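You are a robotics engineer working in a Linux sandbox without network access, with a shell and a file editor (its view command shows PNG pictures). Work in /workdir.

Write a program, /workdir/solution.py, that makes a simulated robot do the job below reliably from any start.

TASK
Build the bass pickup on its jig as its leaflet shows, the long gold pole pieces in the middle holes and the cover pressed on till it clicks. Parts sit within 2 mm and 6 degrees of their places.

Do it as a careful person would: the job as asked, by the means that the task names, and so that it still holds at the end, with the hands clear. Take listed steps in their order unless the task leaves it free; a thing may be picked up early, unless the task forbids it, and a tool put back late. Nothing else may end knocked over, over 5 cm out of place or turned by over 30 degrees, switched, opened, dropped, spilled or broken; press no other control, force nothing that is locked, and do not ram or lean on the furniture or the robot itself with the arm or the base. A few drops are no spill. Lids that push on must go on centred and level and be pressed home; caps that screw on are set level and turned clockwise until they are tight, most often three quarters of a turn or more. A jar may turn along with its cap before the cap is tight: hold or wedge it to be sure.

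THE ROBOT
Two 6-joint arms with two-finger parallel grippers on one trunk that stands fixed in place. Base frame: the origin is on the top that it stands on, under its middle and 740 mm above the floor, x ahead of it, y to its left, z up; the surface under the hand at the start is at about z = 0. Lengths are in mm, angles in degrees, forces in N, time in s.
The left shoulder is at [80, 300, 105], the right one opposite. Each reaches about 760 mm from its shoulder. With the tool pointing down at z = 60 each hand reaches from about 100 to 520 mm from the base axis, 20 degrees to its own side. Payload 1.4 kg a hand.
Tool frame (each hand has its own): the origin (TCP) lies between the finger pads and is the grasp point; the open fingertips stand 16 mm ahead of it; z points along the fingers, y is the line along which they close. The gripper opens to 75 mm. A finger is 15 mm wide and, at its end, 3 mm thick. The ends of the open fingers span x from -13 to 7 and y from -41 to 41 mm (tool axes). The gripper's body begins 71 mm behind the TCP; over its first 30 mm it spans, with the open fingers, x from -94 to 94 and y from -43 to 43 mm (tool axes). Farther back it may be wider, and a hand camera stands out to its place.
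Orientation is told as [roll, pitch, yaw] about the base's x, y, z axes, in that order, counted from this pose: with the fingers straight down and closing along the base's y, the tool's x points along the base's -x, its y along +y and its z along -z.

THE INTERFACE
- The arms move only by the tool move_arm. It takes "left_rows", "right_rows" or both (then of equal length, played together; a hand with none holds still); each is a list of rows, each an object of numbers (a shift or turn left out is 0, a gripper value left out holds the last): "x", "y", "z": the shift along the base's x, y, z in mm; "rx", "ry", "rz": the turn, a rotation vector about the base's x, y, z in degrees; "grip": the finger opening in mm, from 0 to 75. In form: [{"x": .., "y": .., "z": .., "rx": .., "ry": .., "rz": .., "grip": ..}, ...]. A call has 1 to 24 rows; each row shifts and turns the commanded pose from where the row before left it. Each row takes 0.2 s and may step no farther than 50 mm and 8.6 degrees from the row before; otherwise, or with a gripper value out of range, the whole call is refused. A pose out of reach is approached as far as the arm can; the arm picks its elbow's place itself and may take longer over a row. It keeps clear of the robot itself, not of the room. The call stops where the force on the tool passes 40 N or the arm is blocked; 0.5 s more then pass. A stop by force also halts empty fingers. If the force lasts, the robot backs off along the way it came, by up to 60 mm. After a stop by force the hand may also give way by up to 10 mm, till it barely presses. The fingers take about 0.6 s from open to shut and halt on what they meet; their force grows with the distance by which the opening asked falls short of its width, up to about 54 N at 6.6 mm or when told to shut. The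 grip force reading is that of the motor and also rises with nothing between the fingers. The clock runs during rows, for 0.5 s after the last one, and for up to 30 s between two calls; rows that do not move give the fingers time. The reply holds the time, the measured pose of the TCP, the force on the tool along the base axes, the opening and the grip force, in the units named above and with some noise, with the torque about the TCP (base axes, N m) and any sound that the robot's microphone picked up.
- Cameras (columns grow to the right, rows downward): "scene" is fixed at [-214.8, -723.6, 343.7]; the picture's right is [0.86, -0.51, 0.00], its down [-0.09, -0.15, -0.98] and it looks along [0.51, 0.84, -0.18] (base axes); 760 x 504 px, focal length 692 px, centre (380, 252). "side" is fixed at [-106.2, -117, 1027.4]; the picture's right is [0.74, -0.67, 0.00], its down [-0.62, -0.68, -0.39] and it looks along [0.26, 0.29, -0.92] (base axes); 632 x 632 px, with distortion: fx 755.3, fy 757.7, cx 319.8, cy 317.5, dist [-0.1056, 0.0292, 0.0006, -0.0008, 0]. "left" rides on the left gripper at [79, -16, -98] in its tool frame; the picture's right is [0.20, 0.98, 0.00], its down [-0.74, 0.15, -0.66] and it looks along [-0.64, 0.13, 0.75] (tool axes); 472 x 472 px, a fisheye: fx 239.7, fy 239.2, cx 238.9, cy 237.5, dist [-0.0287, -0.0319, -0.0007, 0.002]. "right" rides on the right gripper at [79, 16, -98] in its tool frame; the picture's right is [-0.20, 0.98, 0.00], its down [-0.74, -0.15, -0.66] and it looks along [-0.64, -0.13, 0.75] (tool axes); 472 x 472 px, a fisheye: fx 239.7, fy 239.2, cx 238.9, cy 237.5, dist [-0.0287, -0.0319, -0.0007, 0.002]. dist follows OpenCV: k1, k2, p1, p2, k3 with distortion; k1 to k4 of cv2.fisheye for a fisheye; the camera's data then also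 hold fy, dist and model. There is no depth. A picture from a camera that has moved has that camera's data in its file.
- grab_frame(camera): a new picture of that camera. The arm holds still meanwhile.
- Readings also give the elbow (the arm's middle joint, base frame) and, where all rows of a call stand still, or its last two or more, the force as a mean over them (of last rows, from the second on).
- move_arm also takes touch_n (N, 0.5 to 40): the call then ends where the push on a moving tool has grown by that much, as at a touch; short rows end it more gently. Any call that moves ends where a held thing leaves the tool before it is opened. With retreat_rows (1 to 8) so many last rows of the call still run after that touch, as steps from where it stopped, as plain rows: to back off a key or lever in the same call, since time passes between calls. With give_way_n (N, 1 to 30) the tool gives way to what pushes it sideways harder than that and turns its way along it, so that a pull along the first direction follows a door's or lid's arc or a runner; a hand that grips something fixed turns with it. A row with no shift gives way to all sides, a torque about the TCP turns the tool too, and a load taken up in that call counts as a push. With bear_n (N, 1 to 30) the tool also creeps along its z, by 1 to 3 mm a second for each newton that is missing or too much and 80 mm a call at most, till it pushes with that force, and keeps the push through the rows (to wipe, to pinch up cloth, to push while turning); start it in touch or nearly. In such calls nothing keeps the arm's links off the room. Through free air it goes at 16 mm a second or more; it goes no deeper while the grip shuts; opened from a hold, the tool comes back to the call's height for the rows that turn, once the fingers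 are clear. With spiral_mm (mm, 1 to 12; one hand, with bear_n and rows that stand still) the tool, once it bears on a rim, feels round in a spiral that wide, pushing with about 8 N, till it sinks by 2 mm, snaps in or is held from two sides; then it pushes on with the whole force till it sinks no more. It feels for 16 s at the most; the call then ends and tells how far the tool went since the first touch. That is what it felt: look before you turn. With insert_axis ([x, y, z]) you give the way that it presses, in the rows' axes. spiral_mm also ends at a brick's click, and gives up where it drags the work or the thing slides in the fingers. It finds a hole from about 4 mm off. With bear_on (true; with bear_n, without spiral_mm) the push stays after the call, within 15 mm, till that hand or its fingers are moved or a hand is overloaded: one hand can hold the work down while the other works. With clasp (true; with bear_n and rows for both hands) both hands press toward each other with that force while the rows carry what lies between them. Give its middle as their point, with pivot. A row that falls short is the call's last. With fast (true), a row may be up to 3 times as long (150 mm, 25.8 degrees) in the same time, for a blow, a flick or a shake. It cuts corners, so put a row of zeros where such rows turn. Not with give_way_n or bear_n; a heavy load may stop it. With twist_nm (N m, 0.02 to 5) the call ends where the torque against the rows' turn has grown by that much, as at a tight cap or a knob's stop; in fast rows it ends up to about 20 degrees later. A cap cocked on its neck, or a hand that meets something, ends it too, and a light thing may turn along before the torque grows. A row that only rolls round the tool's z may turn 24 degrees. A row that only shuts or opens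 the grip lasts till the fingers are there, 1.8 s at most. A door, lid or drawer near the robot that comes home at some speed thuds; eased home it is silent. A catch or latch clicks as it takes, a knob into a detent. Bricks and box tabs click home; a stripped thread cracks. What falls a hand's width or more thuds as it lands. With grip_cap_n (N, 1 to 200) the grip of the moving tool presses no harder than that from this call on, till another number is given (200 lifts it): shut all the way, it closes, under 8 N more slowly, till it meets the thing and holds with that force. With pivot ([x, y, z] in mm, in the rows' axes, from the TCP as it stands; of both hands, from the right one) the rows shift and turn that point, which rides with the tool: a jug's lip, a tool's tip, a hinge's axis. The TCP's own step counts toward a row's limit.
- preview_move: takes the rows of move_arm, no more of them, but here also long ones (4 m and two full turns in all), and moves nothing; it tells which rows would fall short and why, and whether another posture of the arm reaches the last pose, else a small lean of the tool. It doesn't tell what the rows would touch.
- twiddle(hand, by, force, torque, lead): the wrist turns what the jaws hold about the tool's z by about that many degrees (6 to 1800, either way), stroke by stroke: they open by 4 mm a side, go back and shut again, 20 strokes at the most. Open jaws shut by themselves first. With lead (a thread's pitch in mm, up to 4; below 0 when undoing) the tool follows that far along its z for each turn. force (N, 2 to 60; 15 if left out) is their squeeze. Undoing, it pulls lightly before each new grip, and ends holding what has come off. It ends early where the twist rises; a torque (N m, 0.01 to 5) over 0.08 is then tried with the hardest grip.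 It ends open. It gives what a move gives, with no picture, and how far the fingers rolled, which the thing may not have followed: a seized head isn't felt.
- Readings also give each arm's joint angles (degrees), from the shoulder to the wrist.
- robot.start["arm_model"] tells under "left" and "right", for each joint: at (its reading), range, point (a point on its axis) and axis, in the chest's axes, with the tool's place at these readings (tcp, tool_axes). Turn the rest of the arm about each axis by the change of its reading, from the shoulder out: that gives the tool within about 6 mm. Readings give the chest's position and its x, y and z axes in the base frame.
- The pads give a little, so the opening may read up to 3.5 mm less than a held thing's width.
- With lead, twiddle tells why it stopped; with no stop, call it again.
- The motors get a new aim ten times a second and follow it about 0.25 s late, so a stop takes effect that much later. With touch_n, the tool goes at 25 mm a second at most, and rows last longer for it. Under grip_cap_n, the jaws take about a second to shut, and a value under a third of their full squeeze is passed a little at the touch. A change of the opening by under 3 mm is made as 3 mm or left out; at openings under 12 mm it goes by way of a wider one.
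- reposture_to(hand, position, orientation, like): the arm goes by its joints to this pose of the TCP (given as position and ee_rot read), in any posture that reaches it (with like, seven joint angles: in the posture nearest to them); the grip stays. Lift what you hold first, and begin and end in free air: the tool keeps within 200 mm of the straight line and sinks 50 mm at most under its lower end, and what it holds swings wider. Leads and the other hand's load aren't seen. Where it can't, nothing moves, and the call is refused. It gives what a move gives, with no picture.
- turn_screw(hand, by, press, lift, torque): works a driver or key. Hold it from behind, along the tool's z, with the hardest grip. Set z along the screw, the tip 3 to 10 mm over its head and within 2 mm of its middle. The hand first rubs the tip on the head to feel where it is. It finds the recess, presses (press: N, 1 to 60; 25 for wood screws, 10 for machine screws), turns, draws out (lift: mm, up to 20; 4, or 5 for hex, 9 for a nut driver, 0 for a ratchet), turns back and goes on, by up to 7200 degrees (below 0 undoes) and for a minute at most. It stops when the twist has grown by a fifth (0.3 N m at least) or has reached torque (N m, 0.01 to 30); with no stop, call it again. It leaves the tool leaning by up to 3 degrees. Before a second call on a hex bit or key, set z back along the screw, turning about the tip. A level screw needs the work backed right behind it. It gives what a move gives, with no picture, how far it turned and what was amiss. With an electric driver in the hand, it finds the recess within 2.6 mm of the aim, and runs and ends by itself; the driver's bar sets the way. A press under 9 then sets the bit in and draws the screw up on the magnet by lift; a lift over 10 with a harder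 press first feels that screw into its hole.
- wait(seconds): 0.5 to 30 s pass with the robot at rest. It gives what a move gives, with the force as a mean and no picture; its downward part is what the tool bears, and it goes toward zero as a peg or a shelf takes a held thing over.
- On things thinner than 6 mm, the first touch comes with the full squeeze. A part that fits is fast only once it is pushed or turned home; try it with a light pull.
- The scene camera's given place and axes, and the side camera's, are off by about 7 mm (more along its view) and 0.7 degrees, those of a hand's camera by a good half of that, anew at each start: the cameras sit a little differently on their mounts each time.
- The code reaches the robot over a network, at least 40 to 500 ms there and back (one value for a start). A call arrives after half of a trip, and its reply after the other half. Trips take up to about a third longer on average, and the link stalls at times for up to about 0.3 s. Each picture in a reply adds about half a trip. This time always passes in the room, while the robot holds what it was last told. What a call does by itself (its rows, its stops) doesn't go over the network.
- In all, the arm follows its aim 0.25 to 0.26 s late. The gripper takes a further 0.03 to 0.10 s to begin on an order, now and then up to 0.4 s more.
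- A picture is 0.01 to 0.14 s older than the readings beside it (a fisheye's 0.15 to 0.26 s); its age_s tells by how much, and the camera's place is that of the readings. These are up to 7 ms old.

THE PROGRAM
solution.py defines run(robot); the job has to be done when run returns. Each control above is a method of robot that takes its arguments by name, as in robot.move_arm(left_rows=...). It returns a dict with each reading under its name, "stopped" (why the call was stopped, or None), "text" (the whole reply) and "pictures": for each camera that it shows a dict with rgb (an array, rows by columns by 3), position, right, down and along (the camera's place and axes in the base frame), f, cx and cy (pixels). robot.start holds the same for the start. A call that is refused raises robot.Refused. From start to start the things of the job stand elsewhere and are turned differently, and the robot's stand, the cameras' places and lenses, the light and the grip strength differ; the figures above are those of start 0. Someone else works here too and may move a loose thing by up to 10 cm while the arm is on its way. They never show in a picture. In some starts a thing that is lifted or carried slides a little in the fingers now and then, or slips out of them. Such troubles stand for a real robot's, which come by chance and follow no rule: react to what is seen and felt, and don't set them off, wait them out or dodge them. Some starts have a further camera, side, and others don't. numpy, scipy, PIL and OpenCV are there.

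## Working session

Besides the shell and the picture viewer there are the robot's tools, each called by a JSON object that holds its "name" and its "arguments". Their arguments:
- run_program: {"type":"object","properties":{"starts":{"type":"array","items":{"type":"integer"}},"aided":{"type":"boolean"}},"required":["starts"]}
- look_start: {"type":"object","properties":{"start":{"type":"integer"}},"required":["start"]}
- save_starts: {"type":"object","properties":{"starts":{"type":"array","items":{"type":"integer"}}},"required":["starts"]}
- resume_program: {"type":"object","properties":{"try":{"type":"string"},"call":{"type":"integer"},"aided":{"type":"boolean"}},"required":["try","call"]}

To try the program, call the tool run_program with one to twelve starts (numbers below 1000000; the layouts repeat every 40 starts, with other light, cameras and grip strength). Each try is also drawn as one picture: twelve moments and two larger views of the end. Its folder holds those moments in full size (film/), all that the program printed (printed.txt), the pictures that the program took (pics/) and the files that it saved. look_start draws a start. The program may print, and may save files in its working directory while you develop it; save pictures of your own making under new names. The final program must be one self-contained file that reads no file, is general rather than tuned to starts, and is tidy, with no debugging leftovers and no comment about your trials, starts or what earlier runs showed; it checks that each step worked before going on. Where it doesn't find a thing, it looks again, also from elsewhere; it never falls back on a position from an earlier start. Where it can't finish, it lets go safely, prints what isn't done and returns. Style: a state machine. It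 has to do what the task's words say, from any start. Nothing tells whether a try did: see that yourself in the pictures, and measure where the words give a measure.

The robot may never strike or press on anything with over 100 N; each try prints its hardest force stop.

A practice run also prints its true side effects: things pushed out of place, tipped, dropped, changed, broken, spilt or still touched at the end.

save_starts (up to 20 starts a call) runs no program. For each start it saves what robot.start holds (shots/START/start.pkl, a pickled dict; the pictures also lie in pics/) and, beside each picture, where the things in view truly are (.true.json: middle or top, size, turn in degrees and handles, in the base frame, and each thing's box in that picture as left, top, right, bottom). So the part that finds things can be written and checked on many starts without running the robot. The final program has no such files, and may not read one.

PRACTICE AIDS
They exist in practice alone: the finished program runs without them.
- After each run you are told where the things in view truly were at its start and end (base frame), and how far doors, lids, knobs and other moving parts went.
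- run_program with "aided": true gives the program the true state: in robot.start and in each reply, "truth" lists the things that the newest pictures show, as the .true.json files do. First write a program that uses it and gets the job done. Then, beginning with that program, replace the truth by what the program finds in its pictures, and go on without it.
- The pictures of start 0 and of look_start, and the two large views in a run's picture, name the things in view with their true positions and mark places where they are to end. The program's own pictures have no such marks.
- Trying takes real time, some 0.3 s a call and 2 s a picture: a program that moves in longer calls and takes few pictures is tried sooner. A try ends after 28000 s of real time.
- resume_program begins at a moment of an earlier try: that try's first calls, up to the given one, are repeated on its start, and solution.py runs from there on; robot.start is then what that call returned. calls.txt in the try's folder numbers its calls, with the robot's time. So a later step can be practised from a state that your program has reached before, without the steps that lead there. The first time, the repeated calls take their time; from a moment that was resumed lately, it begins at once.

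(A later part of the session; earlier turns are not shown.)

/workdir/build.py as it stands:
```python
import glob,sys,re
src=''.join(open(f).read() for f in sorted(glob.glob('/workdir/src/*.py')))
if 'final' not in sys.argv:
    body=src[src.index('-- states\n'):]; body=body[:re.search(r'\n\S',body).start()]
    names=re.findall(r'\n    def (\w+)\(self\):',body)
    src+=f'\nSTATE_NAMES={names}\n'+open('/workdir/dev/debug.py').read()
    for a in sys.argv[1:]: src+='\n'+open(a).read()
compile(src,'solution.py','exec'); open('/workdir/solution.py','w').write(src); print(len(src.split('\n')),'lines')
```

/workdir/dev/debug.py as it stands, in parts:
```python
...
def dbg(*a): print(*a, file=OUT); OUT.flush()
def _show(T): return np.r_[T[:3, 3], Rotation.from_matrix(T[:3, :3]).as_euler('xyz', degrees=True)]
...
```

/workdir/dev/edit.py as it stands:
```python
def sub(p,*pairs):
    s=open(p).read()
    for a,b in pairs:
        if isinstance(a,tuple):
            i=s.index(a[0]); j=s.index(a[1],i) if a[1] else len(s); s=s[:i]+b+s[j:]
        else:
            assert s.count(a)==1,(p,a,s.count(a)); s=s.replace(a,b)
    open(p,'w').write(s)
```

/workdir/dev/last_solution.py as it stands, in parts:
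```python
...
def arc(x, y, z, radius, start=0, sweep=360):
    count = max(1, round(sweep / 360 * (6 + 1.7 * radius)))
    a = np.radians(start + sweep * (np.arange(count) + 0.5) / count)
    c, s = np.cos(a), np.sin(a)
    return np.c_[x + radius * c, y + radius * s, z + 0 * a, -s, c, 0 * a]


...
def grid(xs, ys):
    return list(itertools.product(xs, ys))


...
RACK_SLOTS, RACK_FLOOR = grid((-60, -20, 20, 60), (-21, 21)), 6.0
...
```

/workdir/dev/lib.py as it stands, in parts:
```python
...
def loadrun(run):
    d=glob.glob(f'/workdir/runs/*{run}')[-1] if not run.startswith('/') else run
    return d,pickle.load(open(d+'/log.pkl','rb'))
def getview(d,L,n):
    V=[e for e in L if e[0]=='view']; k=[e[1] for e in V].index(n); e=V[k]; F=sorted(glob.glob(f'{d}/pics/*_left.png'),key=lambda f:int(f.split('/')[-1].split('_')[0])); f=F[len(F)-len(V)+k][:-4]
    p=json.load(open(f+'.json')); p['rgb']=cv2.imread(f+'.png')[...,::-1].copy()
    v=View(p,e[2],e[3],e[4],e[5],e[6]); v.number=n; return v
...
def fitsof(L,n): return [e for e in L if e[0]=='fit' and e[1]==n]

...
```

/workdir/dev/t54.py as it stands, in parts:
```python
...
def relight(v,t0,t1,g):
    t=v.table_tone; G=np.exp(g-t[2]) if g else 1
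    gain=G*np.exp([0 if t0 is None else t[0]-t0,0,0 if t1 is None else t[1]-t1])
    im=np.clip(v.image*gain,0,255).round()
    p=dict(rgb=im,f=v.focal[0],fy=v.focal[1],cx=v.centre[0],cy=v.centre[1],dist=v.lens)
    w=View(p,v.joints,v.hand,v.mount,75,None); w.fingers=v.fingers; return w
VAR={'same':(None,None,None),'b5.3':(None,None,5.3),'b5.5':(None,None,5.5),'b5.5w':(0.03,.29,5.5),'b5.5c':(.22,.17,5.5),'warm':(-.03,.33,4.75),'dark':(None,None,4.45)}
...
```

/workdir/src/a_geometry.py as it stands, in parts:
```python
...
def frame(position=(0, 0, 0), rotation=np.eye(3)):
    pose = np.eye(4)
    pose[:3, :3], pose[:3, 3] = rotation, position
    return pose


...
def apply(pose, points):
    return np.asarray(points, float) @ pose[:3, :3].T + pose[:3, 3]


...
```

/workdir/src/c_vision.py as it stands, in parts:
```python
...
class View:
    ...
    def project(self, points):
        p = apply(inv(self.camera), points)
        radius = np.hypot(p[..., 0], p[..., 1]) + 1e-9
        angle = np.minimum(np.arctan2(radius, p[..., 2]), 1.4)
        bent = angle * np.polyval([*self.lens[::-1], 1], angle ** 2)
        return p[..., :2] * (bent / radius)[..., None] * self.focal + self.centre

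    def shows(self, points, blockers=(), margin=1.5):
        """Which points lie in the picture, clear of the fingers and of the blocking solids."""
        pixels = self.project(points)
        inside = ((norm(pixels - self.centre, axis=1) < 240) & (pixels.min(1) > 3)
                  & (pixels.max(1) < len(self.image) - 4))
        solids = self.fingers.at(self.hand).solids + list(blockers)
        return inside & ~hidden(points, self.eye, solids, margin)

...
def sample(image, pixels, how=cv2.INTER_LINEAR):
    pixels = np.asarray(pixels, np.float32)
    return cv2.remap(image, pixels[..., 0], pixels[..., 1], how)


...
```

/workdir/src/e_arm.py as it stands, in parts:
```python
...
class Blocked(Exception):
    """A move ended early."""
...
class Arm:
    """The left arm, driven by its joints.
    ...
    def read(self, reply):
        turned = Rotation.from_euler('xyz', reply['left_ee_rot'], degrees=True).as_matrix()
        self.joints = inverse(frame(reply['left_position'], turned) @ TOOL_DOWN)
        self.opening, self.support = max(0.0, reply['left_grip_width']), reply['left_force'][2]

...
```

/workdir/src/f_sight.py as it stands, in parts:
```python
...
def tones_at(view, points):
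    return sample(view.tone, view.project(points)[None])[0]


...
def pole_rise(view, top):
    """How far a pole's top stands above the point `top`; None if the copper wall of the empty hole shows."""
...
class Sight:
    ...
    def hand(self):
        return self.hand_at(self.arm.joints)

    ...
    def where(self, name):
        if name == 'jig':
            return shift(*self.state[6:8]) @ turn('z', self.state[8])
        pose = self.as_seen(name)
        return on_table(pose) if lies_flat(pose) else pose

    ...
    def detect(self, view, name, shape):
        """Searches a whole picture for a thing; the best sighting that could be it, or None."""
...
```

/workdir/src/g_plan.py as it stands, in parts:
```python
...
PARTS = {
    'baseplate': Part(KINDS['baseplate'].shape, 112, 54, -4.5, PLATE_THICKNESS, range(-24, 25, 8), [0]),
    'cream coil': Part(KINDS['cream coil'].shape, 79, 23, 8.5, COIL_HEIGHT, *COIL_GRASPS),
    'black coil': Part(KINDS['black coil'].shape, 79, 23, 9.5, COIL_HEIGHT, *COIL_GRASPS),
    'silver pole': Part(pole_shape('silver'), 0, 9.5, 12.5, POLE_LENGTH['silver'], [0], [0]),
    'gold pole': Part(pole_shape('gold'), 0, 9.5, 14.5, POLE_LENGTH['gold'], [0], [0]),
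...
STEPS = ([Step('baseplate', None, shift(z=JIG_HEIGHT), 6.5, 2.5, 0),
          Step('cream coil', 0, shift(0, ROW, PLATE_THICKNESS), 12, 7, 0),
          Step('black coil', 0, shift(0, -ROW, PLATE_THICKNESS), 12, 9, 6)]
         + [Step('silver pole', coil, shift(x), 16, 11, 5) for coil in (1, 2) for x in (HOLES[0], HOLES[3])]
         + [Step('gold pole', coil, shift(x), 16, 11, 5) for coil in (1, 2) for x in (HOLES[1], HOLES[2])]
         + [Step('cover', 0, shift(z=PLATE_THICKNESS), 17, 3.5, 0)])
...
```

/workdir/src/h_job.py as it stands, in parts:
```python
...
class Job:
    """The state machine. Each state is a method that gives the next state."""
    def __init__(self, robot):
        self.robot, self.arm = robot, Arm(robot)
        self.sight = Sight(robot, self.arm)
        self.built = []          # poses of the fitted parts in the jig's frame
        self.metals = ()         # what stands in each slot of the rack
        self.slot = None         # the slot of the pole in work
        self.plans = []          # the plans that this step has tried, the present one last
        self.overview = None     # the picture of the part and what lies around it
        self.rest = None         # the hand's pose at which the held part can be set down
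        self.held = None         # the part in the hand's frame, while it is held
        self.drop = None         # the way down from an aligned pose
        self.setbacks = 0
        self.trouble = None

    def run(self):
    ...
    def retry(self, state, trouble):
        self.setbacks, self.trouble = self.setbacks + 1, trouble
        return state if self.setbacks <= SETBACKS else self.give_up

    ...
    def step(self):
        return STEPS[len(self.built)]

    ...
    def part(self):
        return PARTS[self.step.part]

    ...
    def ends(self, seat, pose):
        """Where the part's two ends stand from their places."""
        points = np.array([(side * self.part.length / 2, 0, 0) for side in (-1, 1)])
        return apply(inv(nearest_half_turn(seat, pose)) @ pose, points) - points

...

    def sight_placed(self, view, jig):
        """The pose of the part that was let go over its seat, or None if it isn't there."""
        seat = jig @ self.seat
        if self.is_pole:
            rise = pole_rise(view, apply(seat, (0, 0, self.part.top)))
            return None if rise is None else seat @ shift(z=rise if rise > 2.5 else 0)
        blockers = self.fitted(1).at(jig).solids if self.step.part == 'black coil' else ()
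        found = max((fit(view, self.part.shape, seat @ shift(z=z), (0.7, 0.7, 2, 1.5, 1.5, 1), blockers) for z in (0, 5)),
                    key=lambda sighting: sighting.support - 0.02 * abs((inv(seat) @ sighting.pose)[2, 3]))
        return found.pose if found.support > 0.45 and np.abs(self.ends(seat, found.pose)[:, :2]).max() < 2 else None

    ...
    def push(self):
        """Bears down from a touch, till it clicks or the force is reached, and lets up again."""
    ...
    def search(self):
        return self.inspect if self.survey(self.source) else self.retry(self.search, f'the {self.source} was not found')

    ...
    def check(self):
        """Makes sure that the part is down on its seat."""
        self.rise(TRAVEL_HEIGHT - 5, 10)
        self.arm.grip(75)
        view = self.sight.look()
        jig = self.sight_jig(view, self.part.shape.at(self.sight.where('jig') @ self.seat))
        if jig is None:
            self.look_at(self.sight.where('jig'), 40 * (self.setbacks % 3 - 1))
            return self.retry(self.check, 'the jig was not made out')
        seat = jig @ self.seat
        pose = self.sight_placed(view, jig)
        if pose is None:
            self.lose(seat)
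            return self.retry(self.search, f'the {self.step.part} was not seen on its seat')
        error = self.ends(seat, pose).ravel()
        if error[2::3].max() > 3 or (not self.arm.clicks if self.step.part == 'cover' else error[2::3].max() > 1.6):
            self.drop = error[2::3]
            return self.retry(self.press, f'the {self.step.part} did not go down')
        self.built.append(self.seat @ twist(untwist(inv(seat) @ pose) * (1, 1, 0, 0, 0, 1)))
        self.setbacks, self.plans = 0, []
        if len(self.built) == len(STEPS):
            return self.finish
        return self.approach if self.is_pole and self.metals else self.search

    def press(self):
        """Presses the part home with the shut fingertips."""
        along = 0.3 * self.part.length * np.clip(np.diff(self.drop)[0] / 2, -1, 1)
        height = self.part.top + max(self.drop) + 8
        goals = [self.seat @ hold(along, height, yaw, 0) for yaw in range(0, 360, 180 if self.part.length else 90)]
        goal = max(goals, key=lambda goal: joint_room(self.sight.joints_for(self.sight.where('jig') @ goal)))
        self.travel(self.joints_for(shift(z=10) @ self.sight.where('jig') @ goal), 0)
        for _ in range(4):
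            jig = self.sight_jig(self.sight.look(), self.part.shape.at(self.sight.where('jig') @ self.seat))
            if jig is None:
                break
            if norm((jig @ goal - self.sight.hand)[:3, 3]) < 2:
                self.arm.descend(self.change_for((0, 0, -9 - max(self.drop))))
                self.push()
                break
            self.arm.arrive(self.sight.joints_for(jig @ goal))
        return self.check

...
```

{"name": "run_program", "arguments": {"starts": [208,418,454,416,412,429,411,364,437]}}

```text
start 208: the program ran to its end; ended at 621 s after 344 calls; force stops 0; side effects: none; picture: runs/037_start208/film.png
truly, at the start (base frame, mm): brass baseplate middle [385.0, 226.0, 17.0], turned -46.0 degrees; black coil middle [62.0, 150.0, 8.0], turned 93.0 degrees; cream coil middle [154.0, 107.0, 8.0], turned 18.0 degrees; short silver pole piece middle [285.0, -76.0, 16.0], turned -65.0 degrees; long gold pole piece middle [339.0, -4.0, 17.0], turned -65.0 degrees; long gold pole piece middle [231.0, -55.0, 17.0], turned -65.0 degrees; short silver pole piece middle [321.0, -59.0, 16.0], turned -65.0 degrees; short silver pole piece middle [303.0, -21.0, 16.0], turned -65.0 degrees; long gold pole piece middle [249.0, -93.0, 17.0], turned -65.0 degrees; long gold pole piece middle [357.0, -42.0, 17.0], turned -65.0 degrees; short silver pole piece middle [267.0, -38.0, 16.0], turned -65.0 degrees; blue pickup cover middle [372.0, 137.0, 9.0], turned -97.0 degrees; cream pickup ring middle [385.0, -292.0, 18.0], turned -90.0 degrees; ribbed parts board middle [430.0, -250.0, 7.0], turned -90.0 degrees; cream pickup ring middle [385.0, -208.0, 18.0], turned -90.0 degrees; white pickguard middle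 [481.0, -248.0, 16.0], turned -90.0 degrees
truly, at the end (base frame, mm): brass baseplate middle [260.0, 110.0, 35.0], turned -90.0 degrees; black coil middle [248.0, 111.0, 39.0], turned 90.0 degrees; cream coil middle [272.0, 111.0, 39.0], turned -90.0 degrees; short silver pole piece middle [272.0, 139.0, 40.0], turned -1.0 degrees; long gold pole piece middle [248.0, 101.0, 42.0], turned -105.0 degrees; long gold pole piece middle [272.0, 101.0, 42.0], turned -90.0 degrees; short silver pole piece middle [248.0, 139.0, 40.0], turned -14.0 degrees; short silver pole piece middle [248.0, 82.0, 40.0], turned -104.0 degrees; long gold pole piece middle [272.0, 120.0, 42.0], turned 0.0 degrees; long gold pole piece middle [248.0, 120.0, 42.0], turned -90.0 degrees; short silver pole piece middle [272.0, 82.0, 40.0], turned -90.0 degrees; blue pickup cover middle [260.0, 110.0, 40.0], turned -90.0 degrees; cream pickup ring middle [385.0, -292.0, 18.0], turned -90.0 degrees; preamp battery middle [275.0, -325.0, 9.0], turned 0.0 degrees; black pickup middle [275.0, -260.0, 10.0], turned -90.0 degrees; ribbed parts board middle [430.0, -250.0, 7.0], turned -90.0 degrees
built 12 calls 344 sim 621 real 812 click 1 ['2: now the measured one)', '3:r pole did not go down']

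start 418: the program ran to its end; ended at 772 s after 589 calls; force stops 0; side effects: none; picture: runs/037_start418/film.png
truly, at the start (base frame, mm): brass baseplate middle [274.0, 219.0, 23.0], turned 50.0 degrees; black coil middle [300.0, 246.0, 8.0], turned -60.0 degrees; cream coil middle [52.0, 138.0, 8.0], turned -171.0 degrees; short silver pole piece middle [169.0, -76.0, 16.0], turned -122.0 degrees; long gold pole piece middle [260.0, -83.0, 17.0], turned -122.0 degrees; long gold pole piece middle [158.0, -19.0, 17.0], turned -122.0 degrees; short silver pole piece middle [203.0, -97.0, 16.0], turned -122.0 degrees; short silver pole piece middle [226.0, -61.0, 16.0], turned -122.0 degrees; long gold pole piece middle [135.0, -55.0, 17.0], turned -122.0 degrees; long gold pole piece middle [237.0, -118.0, 17.0], turned -122.0 degrees; short silver pole piece middle [192.0, -40.0, 16.0], turned -122.0 degrees; blue pickup cover middle [318.0, 99.0, 9.0], turned -81.0 degrees; white pickguard middle [431.0, -248.0, 16.0], turned -90.0 degrees; cream pickup ring middle [335.0, -292.0, 18.0], turned -90.0 degrees; ribbed parts board middle [380.0, -250.0, 7.0], turned -90.0 degrees; cream pickup ring middle [335.0, -208.0, 18.0], turned -90.0 degrees
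truly, at the end (base frame, mm): brass baseplate middle [210.0, 110.0, 35.0], turned -90.0 degrees; black coil middle [198.0, 111.0, 39.0], turned -90.0 degrees; cream coil middle [222.0, 111.0, 39.0], turned -90.0 degrees; short silver pole piece middle [198.0, 82.0, 40.0], turned -149.0 degrees; long gold pole piece middle [222.0, 120.0, 42.0], turned -60.0 degrees; long gold pole piece middle [198.0, 120.0, 42.0], turned -149.0 degrees; short silver pole piece middle [222.0, 82.0, 40.0], turned -149.0 degrees; short silver pole piece middle [222.0, 139.0, 40.0], turned -58.0 degrees; long gold pole piece middle [198.0, 101.0, 42.0], turned -135.0 degrees; long gold pole piece middle [222.0, 101.0, 42.0], turned -59.0 degrees; short silver pole piece middle [198.0, 139.0, 40.0], turned -57.0 degrees; blue pickup cover middle [210.0, 111.0, 40.0], turned -90.0 degrees; cream pickup ring middle [335.0, -292.0, 18.0], turned -90.0 degrees; ribbed parts board middle [380.0, -250.0, 7.0], turned -90.0 degrees; white pickguard middle [431.0, -248.0, 16.0], turned -90.0 degrees; preamp battery middle [225.0, -325.0, 9.0], turned 0.0 degrees
built 12 calls 589 sim 772 real 983 click 1 ['9:old pole did not go in', '10:old pole did not go in']

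start 454: the program ran to its end; ended at 643 s after 334 calls; force stops 0; side effects: none; picture: runs/037_start454/film.png
truly, at the start (base frame, mm): brass baseplate middle [191.0, 186.0, 16.0], turned 113.0 degrees; black coil middle [292.0, 286.0, 8.0], turned -103.0 degrees; cream coil middle [382.0, 304.0, 8.0], turned 9.0 degrees; short silver pole piece middle [282.0, -69.0, 16.0], turned -66.0 degrees; long gold pole piece middle [339.0, 2.0, 17.0], turned -66.0 degrees; long gold pole piece middle [229.0, -47.0, 17.0], turned -66.0 degrees; short silver pole piece middle [319.0, -53.0, 16.0], turned -66.0 degrees; short silver pole piece middle [302.0, -14.0, 16.0], turned -66.0 degrees; long gold pole piece middle [246.0, -85.0, 17.0], turned -66.0 degrees; long gold pole piece middle [356.0, -36.0, 17.0], turned -66.0 degrees; short silver pole piece middle [265.0, -30.0, 16.0], turned -66.0 degrees; blue pickup cover middle [377.0, 162.0, 9.0], turned 0.0 degrees; cream pickup ring middle [385.0, -292.0, 18.0], turned -90.0 degrees; ribbed parts board middle [430.0, -250.0, 7.0], turned -90.0 degrees; cream pickup ring middle [385.0, -208.0, 18.0], turned -90.0 degrees; white pickguard middle [481.0, -248.0, 16.0], turned -90.0 degrees
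truly, at the end (base frame, mm): brass baseplate middle [260.0, 110.0, 35.0], turned 90.0 degrees; black coil middle [248.0, 110.0, 39.0], turned 90.0 degrees; cream coil middle [272.0, 110.0, 39.0], turned -90.0 degrees; short silver pole piece middle [272.0, 139.0, 40.0], turned -14.0 degrees; long gold pole piece middle [248.0, 101.0, 42.0], turned -14.0 degrees; long gold pole piece middle [272.0, 101.0, 42.0], turned 0.0 degrees; short silver pole piece middle [248.0, 139.0, 40.0], turned -13.0 degrees; short silver pole piece middle [248.0, 82.0, 40.0], turned -105.0 degrees; long gold pole piece middle [272.0, 120.0, 42.0], turned 0.0 degrees; long gold pole piece middle [248.0, 120.0, 42.0], turned -15.0 degrees; short silver pole piece middle [272.0, 82.0, 40.0], turned -13.0 degrees; blue pickup cover middle [260.0, 110.0, 40.0], turned -90.0 degrees; cream pickup ring middle [385.0, -292.0, 18.0], turned -90.0 degrees; preamp battery middle [275.0, -325.0, 9.0], turned 0.0 degrees; black pickup middle [275.0, -260.0, 10.0], turned -90.0 degrees; ribbed parts board middle [430.0, -250.0, 7.0], turned -90.0 degrees
built 12 calls 334 sim 643 real 844 click 1 ['0:get over the baseplate']

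start 416: the program ran to its end; ended at 746 s after 377 calls; force stops 0; side effects: none; picture: runs/037_start416/film.png
truly, at the start (base frame, mm): brass baseplate middle [214.0, 321.0, 11.0], turned 160.0 degrees; black coil middle [161.0, 103.0, 8.0], turned -72.0 degrees; cream coil middle [368.0, 360.0, 8.0], turned 125.0 degrees; short silver pole piece middle [327.0, 3.0, 16.0], turned -79.0 degrees; long gold pole piece middle [398.0, 59.0, 17.0], turned -79.0 degrees; long gold pole piece middle [280.0, 36.0, 17.0], turned -79.0 degrees; short silver pole piece middle [366.0, 10.0, 16.0], turned -79.0 degrees; short silver pole piece middle [359.0, 51.0, 16.0], turned -79.0 degrees; long gold pole piece middle [288.0, -5.0, 17.0], turned -79.0 degrees; long gold pole piece middle [406.0, 17.0, 17.0], turned -79.0 degrees; short silver pole piece middle [319.0, 44.0, 16.0], turned -79.0 degrees; blue pickup cover middle [403.0, 216.0, 9.0], turned -163.0 degrees; cream pickup ring middle [385.0, -242.0, 18.0], turned -90.0 degrees; ribbed parts board middle [430.0, -200.0, 7.0], turned -90.0 degrees; baseplate rest middle [279.0, 316.0, 8.0], turned -92.0 degrees; white pickguard middle [481.0, -198.0, 16.0], turned -90.0 degrees
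truly, at the end (base frame, mm): brass baseplate middle [260.0, 161.0, 35.0], turned 90.0 degrees; black coil middle [248.0, 161.0, 39.0], turned -90.0 degrees; cream coil middle [272.0, 160.0, 39.0], turned -90.0 degrees; short silver pole piece middle [272.0, 189.0, 40.0], turned -33.0 degrees; long gold pole piece middle [248.0, 151.0, 42.0], turned 0.0 degrees; long gold pole piece middle [271.0, 151.0, 42.0], turned -30.0 degrees; short silver pole piece middle [248.0, 189.0, 40.0], turned -31.0 degrees; short silver pole piece middle [248.0, 132.0, 40.0], turned -45.0 degrees; long gold pole piece middle [272.0, 170.0, 42.0], turned -30.0 degrees; long gold pole piece middle [248.0, 170.0, 42.0], turned 45.0 degrees; short silver pole piece middle [272.0, 132.0, 40.0], turned -32.0 degrees; blue pickup cover middle [260.0, 161.0, 40.0], turned 90.0 degrees; cream pickup ring middle [385.0, -242.0, 18.0], turned -90.0 degrees; preamp battery middle [275.0, -275.0, 9.0], turned 0.0 degrees; baseplate rest middle [279.0, 315.0, 8.0], turned -91.0 degrees; pole piece holder middle [345.0, 24.0, 6.0], turned -79.0 degrees
built 12 calls 377 sim 746 real 930 click 1 ['1:et over the cream coil', '4:ver pole did not go in']

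start 412: the program ran to its end; ended at 714 s after 335 calls; force stops 0; side effects: none; picture: runs/037_start412/film.png
truly, at the start (base frame, mm): brass baseplate middle [380.0, 278.0, 22.0], turned 155.0 degrees; black coil middle [87.0, 153.0, 8.0], turned -178.0 degrees; cream coil middle [412.0, 248.0, 8.0], turned -65.0 degrees; short silver pole piece middle [269.0, -84.0, 16.0], turned -57.0 degrees; long gold pole piece middle [313.0, -6.0, 17.0], turned -57.0 degrees; long gold pole piece middle [212.0, -71.0, 17.0], turned -57.0 degrees; short silver pole piece middle [302.0, -63.0, 16.0], turned -57.0 degrees; short silver pole piece middle [279.0, -27.0, 16.0], turned -57.0 degrees; long gold pole piece middle [235.0, -106.0, 17.0], turned -57.0 degrees; long gold pole piece middle [336.0, -41.0, 17.0], turned -57.0 degrees; short silver pole piece middle [246.0, -49.0, 16.0], turned -57.0 degrees; blue pickup cover middle [396.0, 112.0, 9.0], turned -95.0 degrees; cream pickup ring middle [385.0, -292.0, 18.0], turned -90.0 degrees; ribbed parts board middle [430.0, -250.0, 7.0], turned -90.0 degrees; cream pickup ring middle [385.0, -208.0, 18.0], turned -90.0 degrees; white pickguard middle [481.0, -248.0, 16.0], turned -90.0 degrees
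truly, at the end (base frame, mm): brass baseplate middle [260.0, 110.0, 35.0], turned 90.0 degrees; black coil middle [248.0, 111.0, 39.0], turned -90.0 degrees; cream coil middle [271.0, 110.0, 39.0], turned -90.0 degrees; short silver pole piece middle [272.0, 139.0, 40.0], turned 0.0 degrees; long gold pole piece middle [248.0, 101.0, 42.0], turned -104.0 degrees; long gold pole piece middle [272.0, 101.0, 42.0], turned 15.0 degrees; short silver pole piece middle [247.0, 139.0, 40.0], turned -1.0 degrees; short silver pole piece middle [248.0, 82.0, 40.0], turned -90.0 degrees; long gold pole piece middle [272.0, 120.0, 42.0], turned 15.0 degrees; long gold pole piece middle [247.0, 120.0, 42.0], turned 0.0 degrees; short silver pole piece middle [272.0, 82.0, 40.0], turned 0.0 degrees; blue pickup cover middle [260.0, 110.0, 40.0], turned -90.0 degrees; cream pickup ring middle [385.0, -292.0, 18.0], turned -90.0 degrees; preamp battery middle [275.0, -325.0, 9.0], turned 0.0 degrees; black pickup middle [275.0, -260.0, 10.0], turned -90.0 degrees; ribbed parts board middle [430.0, -250.0, 7.0], turned -90.0 degrees
built 12 calls 335 sim 713 real 917 click 1 ['2:et over the black coil']

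start 429: the program ran to its end; ended at 714 s after 386 calls; force stops 0; side effects: none; picture: runs/037_start429/film.png
truly, at the start (base frame, mm): brass baseplate middle [223.0, 338.0, 7.0], turned 1.0 degrees; black coil middle [278.0, 432.0, 8.0], turned 118.0 degrees; cream coil middle [-61.0, 319.0, 8.0], turned -47.0 degrees; short silver pole piece middle [180.0, 3.0, 16.0], turned -62.0 degrees; long gold pole piece middle [231.0, 78.0, 17.0], turned -62.0 degrees; long gold pole piece middle [125.0, 21.0, 17.0], turned -62.0 degrees; short silver pole piece middle [215.0, 22.0, 16.0], turned -62.0 degrees; short silver pole piece middle [195.0, 59.0, 16.0], turned -62.0 degrees; long gold pole piece middle [145.0, -16.0, 17.0], turned -62.0 degrees; long gold pole piece middle [250.0, 41.0, 17.0], turned -62.0 degrees; short silver pole piece middle [160.0, 40.0, 16.0], turned -62.0 degrees; blue pickup cover middle [274.0, 199.0, 9.0], turned -88.0 degrees; knurled cap nut middle [451.0, -195.0, 8.0], turned -90.0 degrees; white pickguard middle [381.0, -148.0, 16.0], turned -90.0 degrees; cream pickup ring middle [285.0, -192.0, 18.0], turned -90.0 degrees; bass pickup leaflet middle [481.0, 204.0, 133.0], turned -81.0 degrees
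truly, at the end (base frame, mm): brass baseplate middle [160.0, 210.0, 35.0], turned -90.0 degrees; black coil middle [148.0, 211.0, 39.0], turned -90.0 degrees; cream coil middle [173.0, 210.0, 39.0], turned 90.0 degrees; short silver pole piece middle [172.0, 239.0, 40.0], turned -75.0 degrees; long gold pole piece middle [149.0, 201.0, 42.0], turned -14.0 degrees; long gold pole piece middle [172.0, 201.0, 42.0], turned 15.0 degrees; short silver pole piece middle [149.0, 239.0, 40.0], turned 46.0 degrees; short silver pole piece middle [149.0, 182.0, 40.0], turned 3.0 degrees; long gold pole piece middle [172.0, 220.0, 42.0], turned 15.0 degrees; long gold pole piece middle [149.0, 220.0, 42.0], turned 4.0 degrees; short silver pole piece middle [172.0, 182.0, 40.0], turned -78.0 degrees; blue pickup cover middle [160.0, 210.0, 40.0], turned -90.0 degrees; guitar body leaflet middle [543.0, -475.0, 183.0], turned -90.0 degrees; baseplate rest middle [135.0, 378.0, 8.0], turned -90.0 degrees; cream pickup ring middle [285.0, -192.0, 18.0], turned -90.0 degrees; pole piece holder middle [187.0, 32.0, 6.0], turned -62.0 degrees
built 12 calls 386 sim 714 real 915 click 1 ['6:ver pole did not go in']

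start 411: the program ran to its end; ended at 665 s after 352 calls; force stops 0; side effects: none; picture: runs/037_start411/film.png
truly, at the start (base frame, mm): brass baseplate middle [374.0, 367.0, 17.0], turned 126.0 degrees; black coil middle [136.0, 158.0, 8.0], turned -35.0 degrees; cream coil middle [415.0, 353.0, 8.0], turned -94.0 degrees; short silver pole piece middle [355.0, -9.0, 16.0], turned -53.0 degrees; long gold pole piece middle [393.0, 73.0, 17.0], turned -53.0 degrees; long gold pole piece middle [298.0, 0.0, 17.0], turned -53.0 degrees; short silver pole piece middle [387.0, 15.0, 16.0], turned -53.0 degrees; short silver pole piece middle [361.0, 48.0, 16.0], turned -53.0 degrees; long gold pole piece middle [323.0, -33.0, 17.0], turned -53.0 degrees; long gold pole piece middle [419.0, 39.0, 17.0], turned -53.0 degrees; short silver pole piece middle [330.0, 24.0, 16.0], turned -53.0 degrees; blue pickup cover middle [382.0, 217.0, 9.0], turned 58.0 degrees; cream pickup ring middle [385.0, -242.0, 18.0], turned -90.0 degrees; ribbed parts board middle [430.0, -200.0, 7.0], turned -90.0 degrees; white pickguard middle [481.0, -198.0, 16.0], turned -90.0 degrees; preamp battery middle [275.0, -275.0, 9.0], turned 0.0 degrees
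truly, at the end (base frame, mm): brass baseplate middle [260.0, 160.0, 35.0], turned 90.0 degrees; black coil middle [248.0, 160.0, 39.0], turned -90.0 degrees; cream coil middle [271.0, 160.0, 39.0], turned 90.0 degrees; short silver pole piece middle [272.0, 188.0, 40.0], turned 0.0 degrees; long gold pole piece middle [248.0, 151.0, 42.0], turned 1.0 degrees; long gold pole piece middle [272.0, 150.0, 42.0], turned 0.0 degrees; short silver pole piece middle [248.0, 189.0, 40.0], turned -14.0 degrees; short silver pole piece middle [248.0, 132.0, 40.0], turned -13.0 degrees; long gold pole piece middle [272.0, 169.0, 42.0], turned 0.0 degrees; long gold pole piece middle [248.0, 169.0, 42.0], turned 77.0 degrees; short silver pole piece middle [271.0, 131.0, 40.0], turned 1.0 degrees; blue pickup cover middle [260.0, 160.0, 40.0], turned -90.0 degrees; cream pickup ring middle [385.0, -242.0, 18.0], turned -90.0 degrees; preamp battery middle [275.0, -275.0, 9.0], turned 0.0 degrees; black pickup middle [275.0, -210.0, 10.0], turned -90.0 degrees; pole piece holder middle [360.0, 18.0, 6.0], turned -52.0 degrees
built 12 calls 352 sim 665 real 847 click 1 []

start 364: the program ran to its end; ended at 759 s after 367 calls; force stops 0; side effects: none; picture: runs/037_start364/film.png
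truly, at the start (base frame, mm): brass baseplate middle [351.0, 55.0, 25.0], turned 158.0 degrees; black coil middle [155.0, 224.0, 8.0], turned -73.0 degrees; cream coil middle [379.0, 215.0, 8.0], turned 144.0 degrees; short silver pole piece middle [317.0, -96.0, 16.0], turned -70.0 degrees; long gold pole piece middle [378.0, -29.0, 17.0], turned -70.0 degrees; long gold pole piece middle [265.0, -71.0, 17.0], turned -70.0 degrees; short silver pole piece middle [355.0, -82.0, 16.0], turned -70.0 degrees; short silver pole piece middle [340.0, -43.0, 16.0], turned -70.0 degrees; long gold pole piece middle [280.0, -110.0, 17.0], turned -70.0 degrees; long gold pole piece middle [392.0, -68.0, 17.0], turned -70.0 degrees; short silver pole piece middle [303.0, -57.0, 16.0], turned -70.0 degrees; blue pickup cover middle [379.0, 105.0, 9.0], turned -94.0 degrees; cream pickup ring middle [385.0, -292.0, 18.0], turned -90.0 degrees; ribbed parts board middle [430.0, -250.0, 7.0], turned -90.0 degrees; cream pickup ring middle [385.0, -208.0, 18.0], turned -90.0 degrees; white pickguard middle [481.0, -248.0, 16.0], turned -90.0 degrees
truly, at the end (base frame, mm): brass baseplate middle [261.0, 110.0, 35.0], turned 90.0 degrees; black coil middle [249.0, 111.0, 39.0], turned -90.0 degrees; cream coil middle [272.0, 110.0, 39.0], turned 90.0 degrees; short silver pole piece middle [272.0, 139.0, 40.0], turned -14.0 degrees; long gold pole piece middle [249.0, 101.0, 42.0], turned -104.0 degrees; long gold pole piece middle [272.0, 101.0, 42.0], turned -15.0 degrees; short silver pole piece middle [249.0, 139.0, 40.0], turned -12.0 degrees; short silver pole piece middle [248.0, 82.0, 40.0], turned -104.0 degrees; long gold pole piece middle [272.0, 119.0, 42.0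], turned -104.0 degrees; long gold pole piece middle [248.0, 120.0, 42.0], turned -15.0 degrees; short silver pole piece middle [272.0, 82.0, 40.0], turned -103.0 degrees; blue pickup cover middle [260.0, 110.0, 40.0], turned -90.0 degrees; cream pickup ring middle [385.0, -292.0, 18.0], turned -90.0 degrees; preamp battery middle [275.0, -325.0, 9.0], turned 0.0 degrees; black pickup middle [275.0, -260.0, 10.0], turned -90.0 degrees; ribbed parts board middle [430.0, -250.0, 7.0], turned -90.0 degrees
built 12 calls 367 sim 759 real 958 click 1 []

start 437: the program ran to its end; ended at 686 s after 326 calls; force stops 0; side effects: none; picture: runs/037_start437/film.png
truly, at the start (base frame, mm): brass baseplate middle [312.0, 350.0, 7.0], turned 82.0 degrees; black coil middle [104.0, 90.0, 8.0], turned 155.0 degrees; cream coil middle [194.0, 149.0, 8.0], turned 98.0 degrees; short silver pole piece middle [202.0, -73.0, 16.0], turned -76.0 degrees; long gold pole piece middle [270.0, -13.0, 17.0], turned -76.0 degrees; long gold pole piece middle [153.0, -42.0, 17.0], turned -76.0 degrees; short silver pole piece middle [241.0, -64.0, 16.0], turned -76.0 degrees; short silver pole piece middle [231.0, -23.0, 16.0], turned -76.0 degrees; long gold pole piece middle [164.0, -83.0, 17.0], turned -76.0 degrees; long gold pole piece middle [280.0, -54.0, 17.0], turned -76.0 degrees; short silver pole piece middle [192.0, -33.0, 16.0], turned -76.0 degrees; blue pickup cover middle [378.0, 94.0, 9.0], turned 123.0 degrees; cream pickup ring middle [385.0, -292.0, 18.0], turned -90.0 degrees; ribbed parts board middle [430.0, -250.0, 7.0], turned -90.0 degrees; cream pickup ring middle [385.0, -208.0, 18.0], turned -90.0 degrees; white pickguard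 middle [481.0, -248.0, 16.0], turned -90.0 degrees
truly, at the end (base frame, mm): brass baseplate middle [260.0, 110.0, 35.0], turned -90.0 degrees; black coil middle [248.0, 110.0, 39.0], turned 90.0 degrees; cream coil middle [272.0, 110.0, 39.0], turned 90.0 degrees; short silver pole piece middle [272.0, 139.0, 40.0], turned -13.0 degrees; long gold pole piece middle [248.0, 101.0, 42.0], turned -105.0 degrees; long gold pole piece middle [272.0, 101.0, 42.0], turned 0.0 degrees; short silver pole piece middle [248.0, 139.0, 40.0], turned -15.0 degrees; short silver pole piece middle [248.0, 81.0, 40.0], turned -105.0 degrees; long gold pole piece middle [272.0, 120.0, 42.0], turned 0.0 degrees; long gold pole piece middle [248.0, 120.0, 42.0], turned -14.0 degrees; short silver pole piece middle [272.0, 82.0, 40.0], turned -15.0 degrees; blue pickup cover middle [260.0, 110.0, 40.0], turned 90.0 degrees; cream pickup ring middle [385.0, -292.0, 18.0], turned -90.0 degrees; preamp battery middle [275.0, -325.0, 9.0], turned 0.0 degrees; black pickup middle [275.0, -260.0, 10.0], turned -90.0 degrees; ribbed parts board middle [430.0, -250.0, 7.0], turned -90.0 degrees
built 12 calls 326 sim 686 real 850 click 1 ['5:ver pole did not go in']
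```

```bash
cd /workdir && cat > dev/t56.py <<'E'
exec(open('/workdir/dev/t54.py').read().split("if __name__")[0])
res={}; rk={}
for d in sorted(glob.glob('/workdir/runs/02[68]_*')+glob.glob('/workdir/runs/037_*')):
    if not os.path.exists(d+'/log.pkl'): continue
    _,L=loadrun(d); st=None; done=set(); rack=False
    for l in open(d+'/log.txt'):
        m=re.match(r'STATE (\w+) (\d+)',l)
        if m: st,step=m[1],int(m[2])
        m=re.match(r'\s+detect@(\d+) rack \[(.*)\]',l)
        if m and st=='inspect' and step==3 and not rack:
            rack=True; v=getview(d,L,int(m[1])); p=np.array(m[2].split(),float); pose=frame(p[:3],Rotation.from_euler('xyz',p[3:],degrees=True).as_matrix())
            for k,a in VAR.items():
                w=relight(v,*a) if k!='same' else v
                skin=np.vstack([arc(0,0,z,4)[:,:3] for z in (14,18,22,26)])
                g=np.sort([np.where(w.shows(P),tones_at(w,P)[:,1],-1).max() for P in [apply(pose,skin+(x,y,0)) for x,y in RACK_SLOTS]])
                rk.setdefault(k,[]).append((g[3],g[4]))
        m=re.search(r'fit@(\d+) sight_jig',l)
        if m and st=='check' and 3<=step<=10 and m[1] not in done:
            n=int(m[1]); done.add(m[1]); fs=fitsof(L,n); v=getview(d,L,n); X=v.hand@inv(fs[-1][3]); v.hand=fs[-1][3]
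            S=STEPS[step]; top=apply(fs[-1][10][0]@S.seat,(0,0,PARTS[S.part].top))
            for k,a in VAR.items():
                w=relight(v,*a) if k!='same' else v
                cu=tones_at(w,top+np.c_[grid((-2,0,2),(-2,0,2)),np.zeros(9)])[:,0].min(); r=pole_rise(w,top)
                res.setdefault(k,[]).append((step,cu,99 if r is None else r))
for k,A in res.items():
    A=np.array(A); print(k,len(A),'cu min',A[A[:,0]<7,1].min().round(2),A[A[:,0]>=7,1].min().round(2),'rise>2.5',[(int(((A[:,0]==s)&(A[:,2]>2.5)).sum())) for s in range(3,11)],np.percentile(A[:,2],[1,50,99]),'| rack silver max',np.sort(np.array(rk[k])[:,0])[-3:],'gold min',np.sort(np.array(rk[k])[:,1])[:3])
E
python dev/t56.py
```

```text
same 241 cu min -0.28 -0.53 rise>2.5 [1, 0, 0, 0, 0, 0, 0, 0] [-2.25 -1.50  0.50] | rack silver max [ 0.37  0.39  0.39] gold min [ 0.46  0.46  0.48]
b5.3 241 cu min -0.29 -0.53 rise>2.5 [1, 0, 0, 0, 0, 0, 0, 0] [-2.25 -1.50  1.90] | rack silver max [ 0.38  0.41  0.42] gold min [ 0.47  0.48  0.49]
b5.5 241 cu min -0.28 -0.54 rise>2.5 [12, 10, 0, 0, 0, 0, 0, 0] [-2.25 -1.50  9.50] | rack silver max [ 0.39  0.42  0.44] gold min [ 0.47  0.47  0.49]
b5.5w 241 cu min -0.29 -0.54 rise>2.5 [8, 6, 0, 0, 0, 0, 0, 0] [-2.25 -1.50  8.75] | rack silver max [ 0.39  0.41  0.44] gold min [ 0.46  0.47  0.49]
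b5.5c 241 cu min -0.28 -0.53 rise>2.5 [23, 13, 0, 0, 0, 0, 0, 0] [-2.25 -1.50  9.50] | rack silver max [ 0.40  0.42  0.44] gold min [ 0.47  0.48  0.49]
warm 241 cu min -0.28 -0.51 rise>2.5 [1, 0, 0, 0, 0, 0, 0, 0] [-2.25 -1.25  0.50] | rack silver max [ 0.33  0.35  0.39] gold min [ 0.44  0.45  0.46]
dark 241 cu min -0.27 -0.5 rise>2.5 [1, 0, 0, 0, 0, 0, 0, 0] [-2.25 -1.25  0.50] | rack silver max [ 0.32  0.35  0.37] gold min [ 0.43  0.43  0.45]
```

```bash
cd /workdir && python - <<'E'
s=open('dev/t56.py').read()
s=s.replace("and 3<=step<=10 and","and 3<=step<=4 and").replace("if m and st=='inspect'","if 0 and st=='inspect'")
s=s.replace("res.setdefault(k,[]).append((step,cu,99 if r is None else r))","res.setdefault(0,[]).append((r,*sample(w.image,w.project(top+np.c_[grid((-2,0,2),(-2,0,2)),np.zeros(9)])[None])[0].mean(0)))")
s=s[:s.index('for k,A in res.items()')]+"A=np.array(res[0]); B=A[A[:,0]>2.5]; print(np.sort(B[:,1:].min(1)).round()[:25],np.sort(B[:,1:].max(1)).round()[:25]); print(np.percentile(A[A[:,0]<=2.5][:,1:].min(1),[5,25,50,75,95]))"
exec(s)
E
```

```text
[  89.00  114.00  193.00  195.00  208.00  208.00  212.00  218.00  220.00  228.00  229.00  232.00  233.00  234.00  234.00  236.00  236.00  237.00  238.00  238.00  239.00  239.00  240.00
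  240.00  240.00] [  96.00  139.00  224.00  247.00  252.00  253.00  253.00  253.00  254.00  254.00  254.00  254.00  255.00  255.00  255.00  255.00  255.00  255.00  255.00  255.00  255.00  255.00  255.00
  255.00  255.00]
[  52.11   84.27  124.63  184.66  226.27]
```

```bash
cd /workdir && python - <<'E'
exec(open('dev/edit.py').read())
sub('src/h_job.py',
("""        self.setbacks = 0
        self.trouble = None
""","""        self.rises = None        # how far the ends of the part stand too high
        self.pressed = False     # whether the fingertips have pressed the part home
        self.setbacks = 0
        self.trouble = None
"""),
(("        error = self.ends(seat, pose).ravel()","        self.built.append("),"""        self.rises = self.ends(seat, pose)[:, 2]
        if not self.is_home():
            return self.retry(self.press, f'the {self.step.part} did not go down')
"""),
("        self.setbacks, self.plans = 0, []\n","        self.setbacks, self.plans, self.pressed = 0, [], False\n"),
("    def sight_placed(self","""    def is_home(self):
        \"\"\"Whether the part is down: the cover has to have clicked; a pole's top may be lost in glare.\"\"\"
        if self.step.part == 'cover':
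            return self.arm.clicks > 0 and self.rises.max() < 3
        return self.rises.max() < 1.6 or (self.is_pole and self.pressed)

    def sight_placed(self"""),
("np.diff(self.drop)[0]","np.diff(self.rises)[0]"),
("self.part.top + max(self.drop) + 8","self.part.top + self.rises.max() + 8"),
("""-9 - max(self.drop))))
                self.push()
""","""-9 - self.rises.max())))
                self.push()
                self.pressed = True
"""))
E
cat > dev/h_drop.py <<'E'
def hook(job, spy):
    del STEPS[3:11]
    rng = np.random.default_rng(int(abs(sum(spy.start['left_position'])) * 10))
    when = {k: int(rng.integers(2, 5)) for k in range(4)}; dropped = set(); count = [0]
    _send, _align = Arm.send, Job.align
    inside = [False]
    def align(self):
        inside[0] = True; count[0] = 0
        try: return _align(self)
        finally: inside[0] = False
    align.__name__ = 'align'; Job.align = align
    def send(self, rows):
        r = _send(self, rows); k = len(job.built)
        if inside[0] and k not in dropped and job.held is not None:
            count[0] += 1
            if count[0] >= when[k]:
                dropped.add(k); dbg('DROP', k, count[0], _show(job.sight.hand @ job.held)); print('drop', k, _show(job.sight.hand @ job.held)[:3].round(), end=' ')
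                _send(self, [{'grip': 75.0}, {'x': 0}]); _send(self, [{'grip': 0.0}] if (job.sight.hand @ job.held)[2, 3] > 75 else [{'x': 0}])
                self.command, self.arrivals = self.joints, 0
                raise Blocked('emulated slip')
        return r
    Arm.send = send
E
python build.py dev/h_drop.py
```

```text
1563 lines
```

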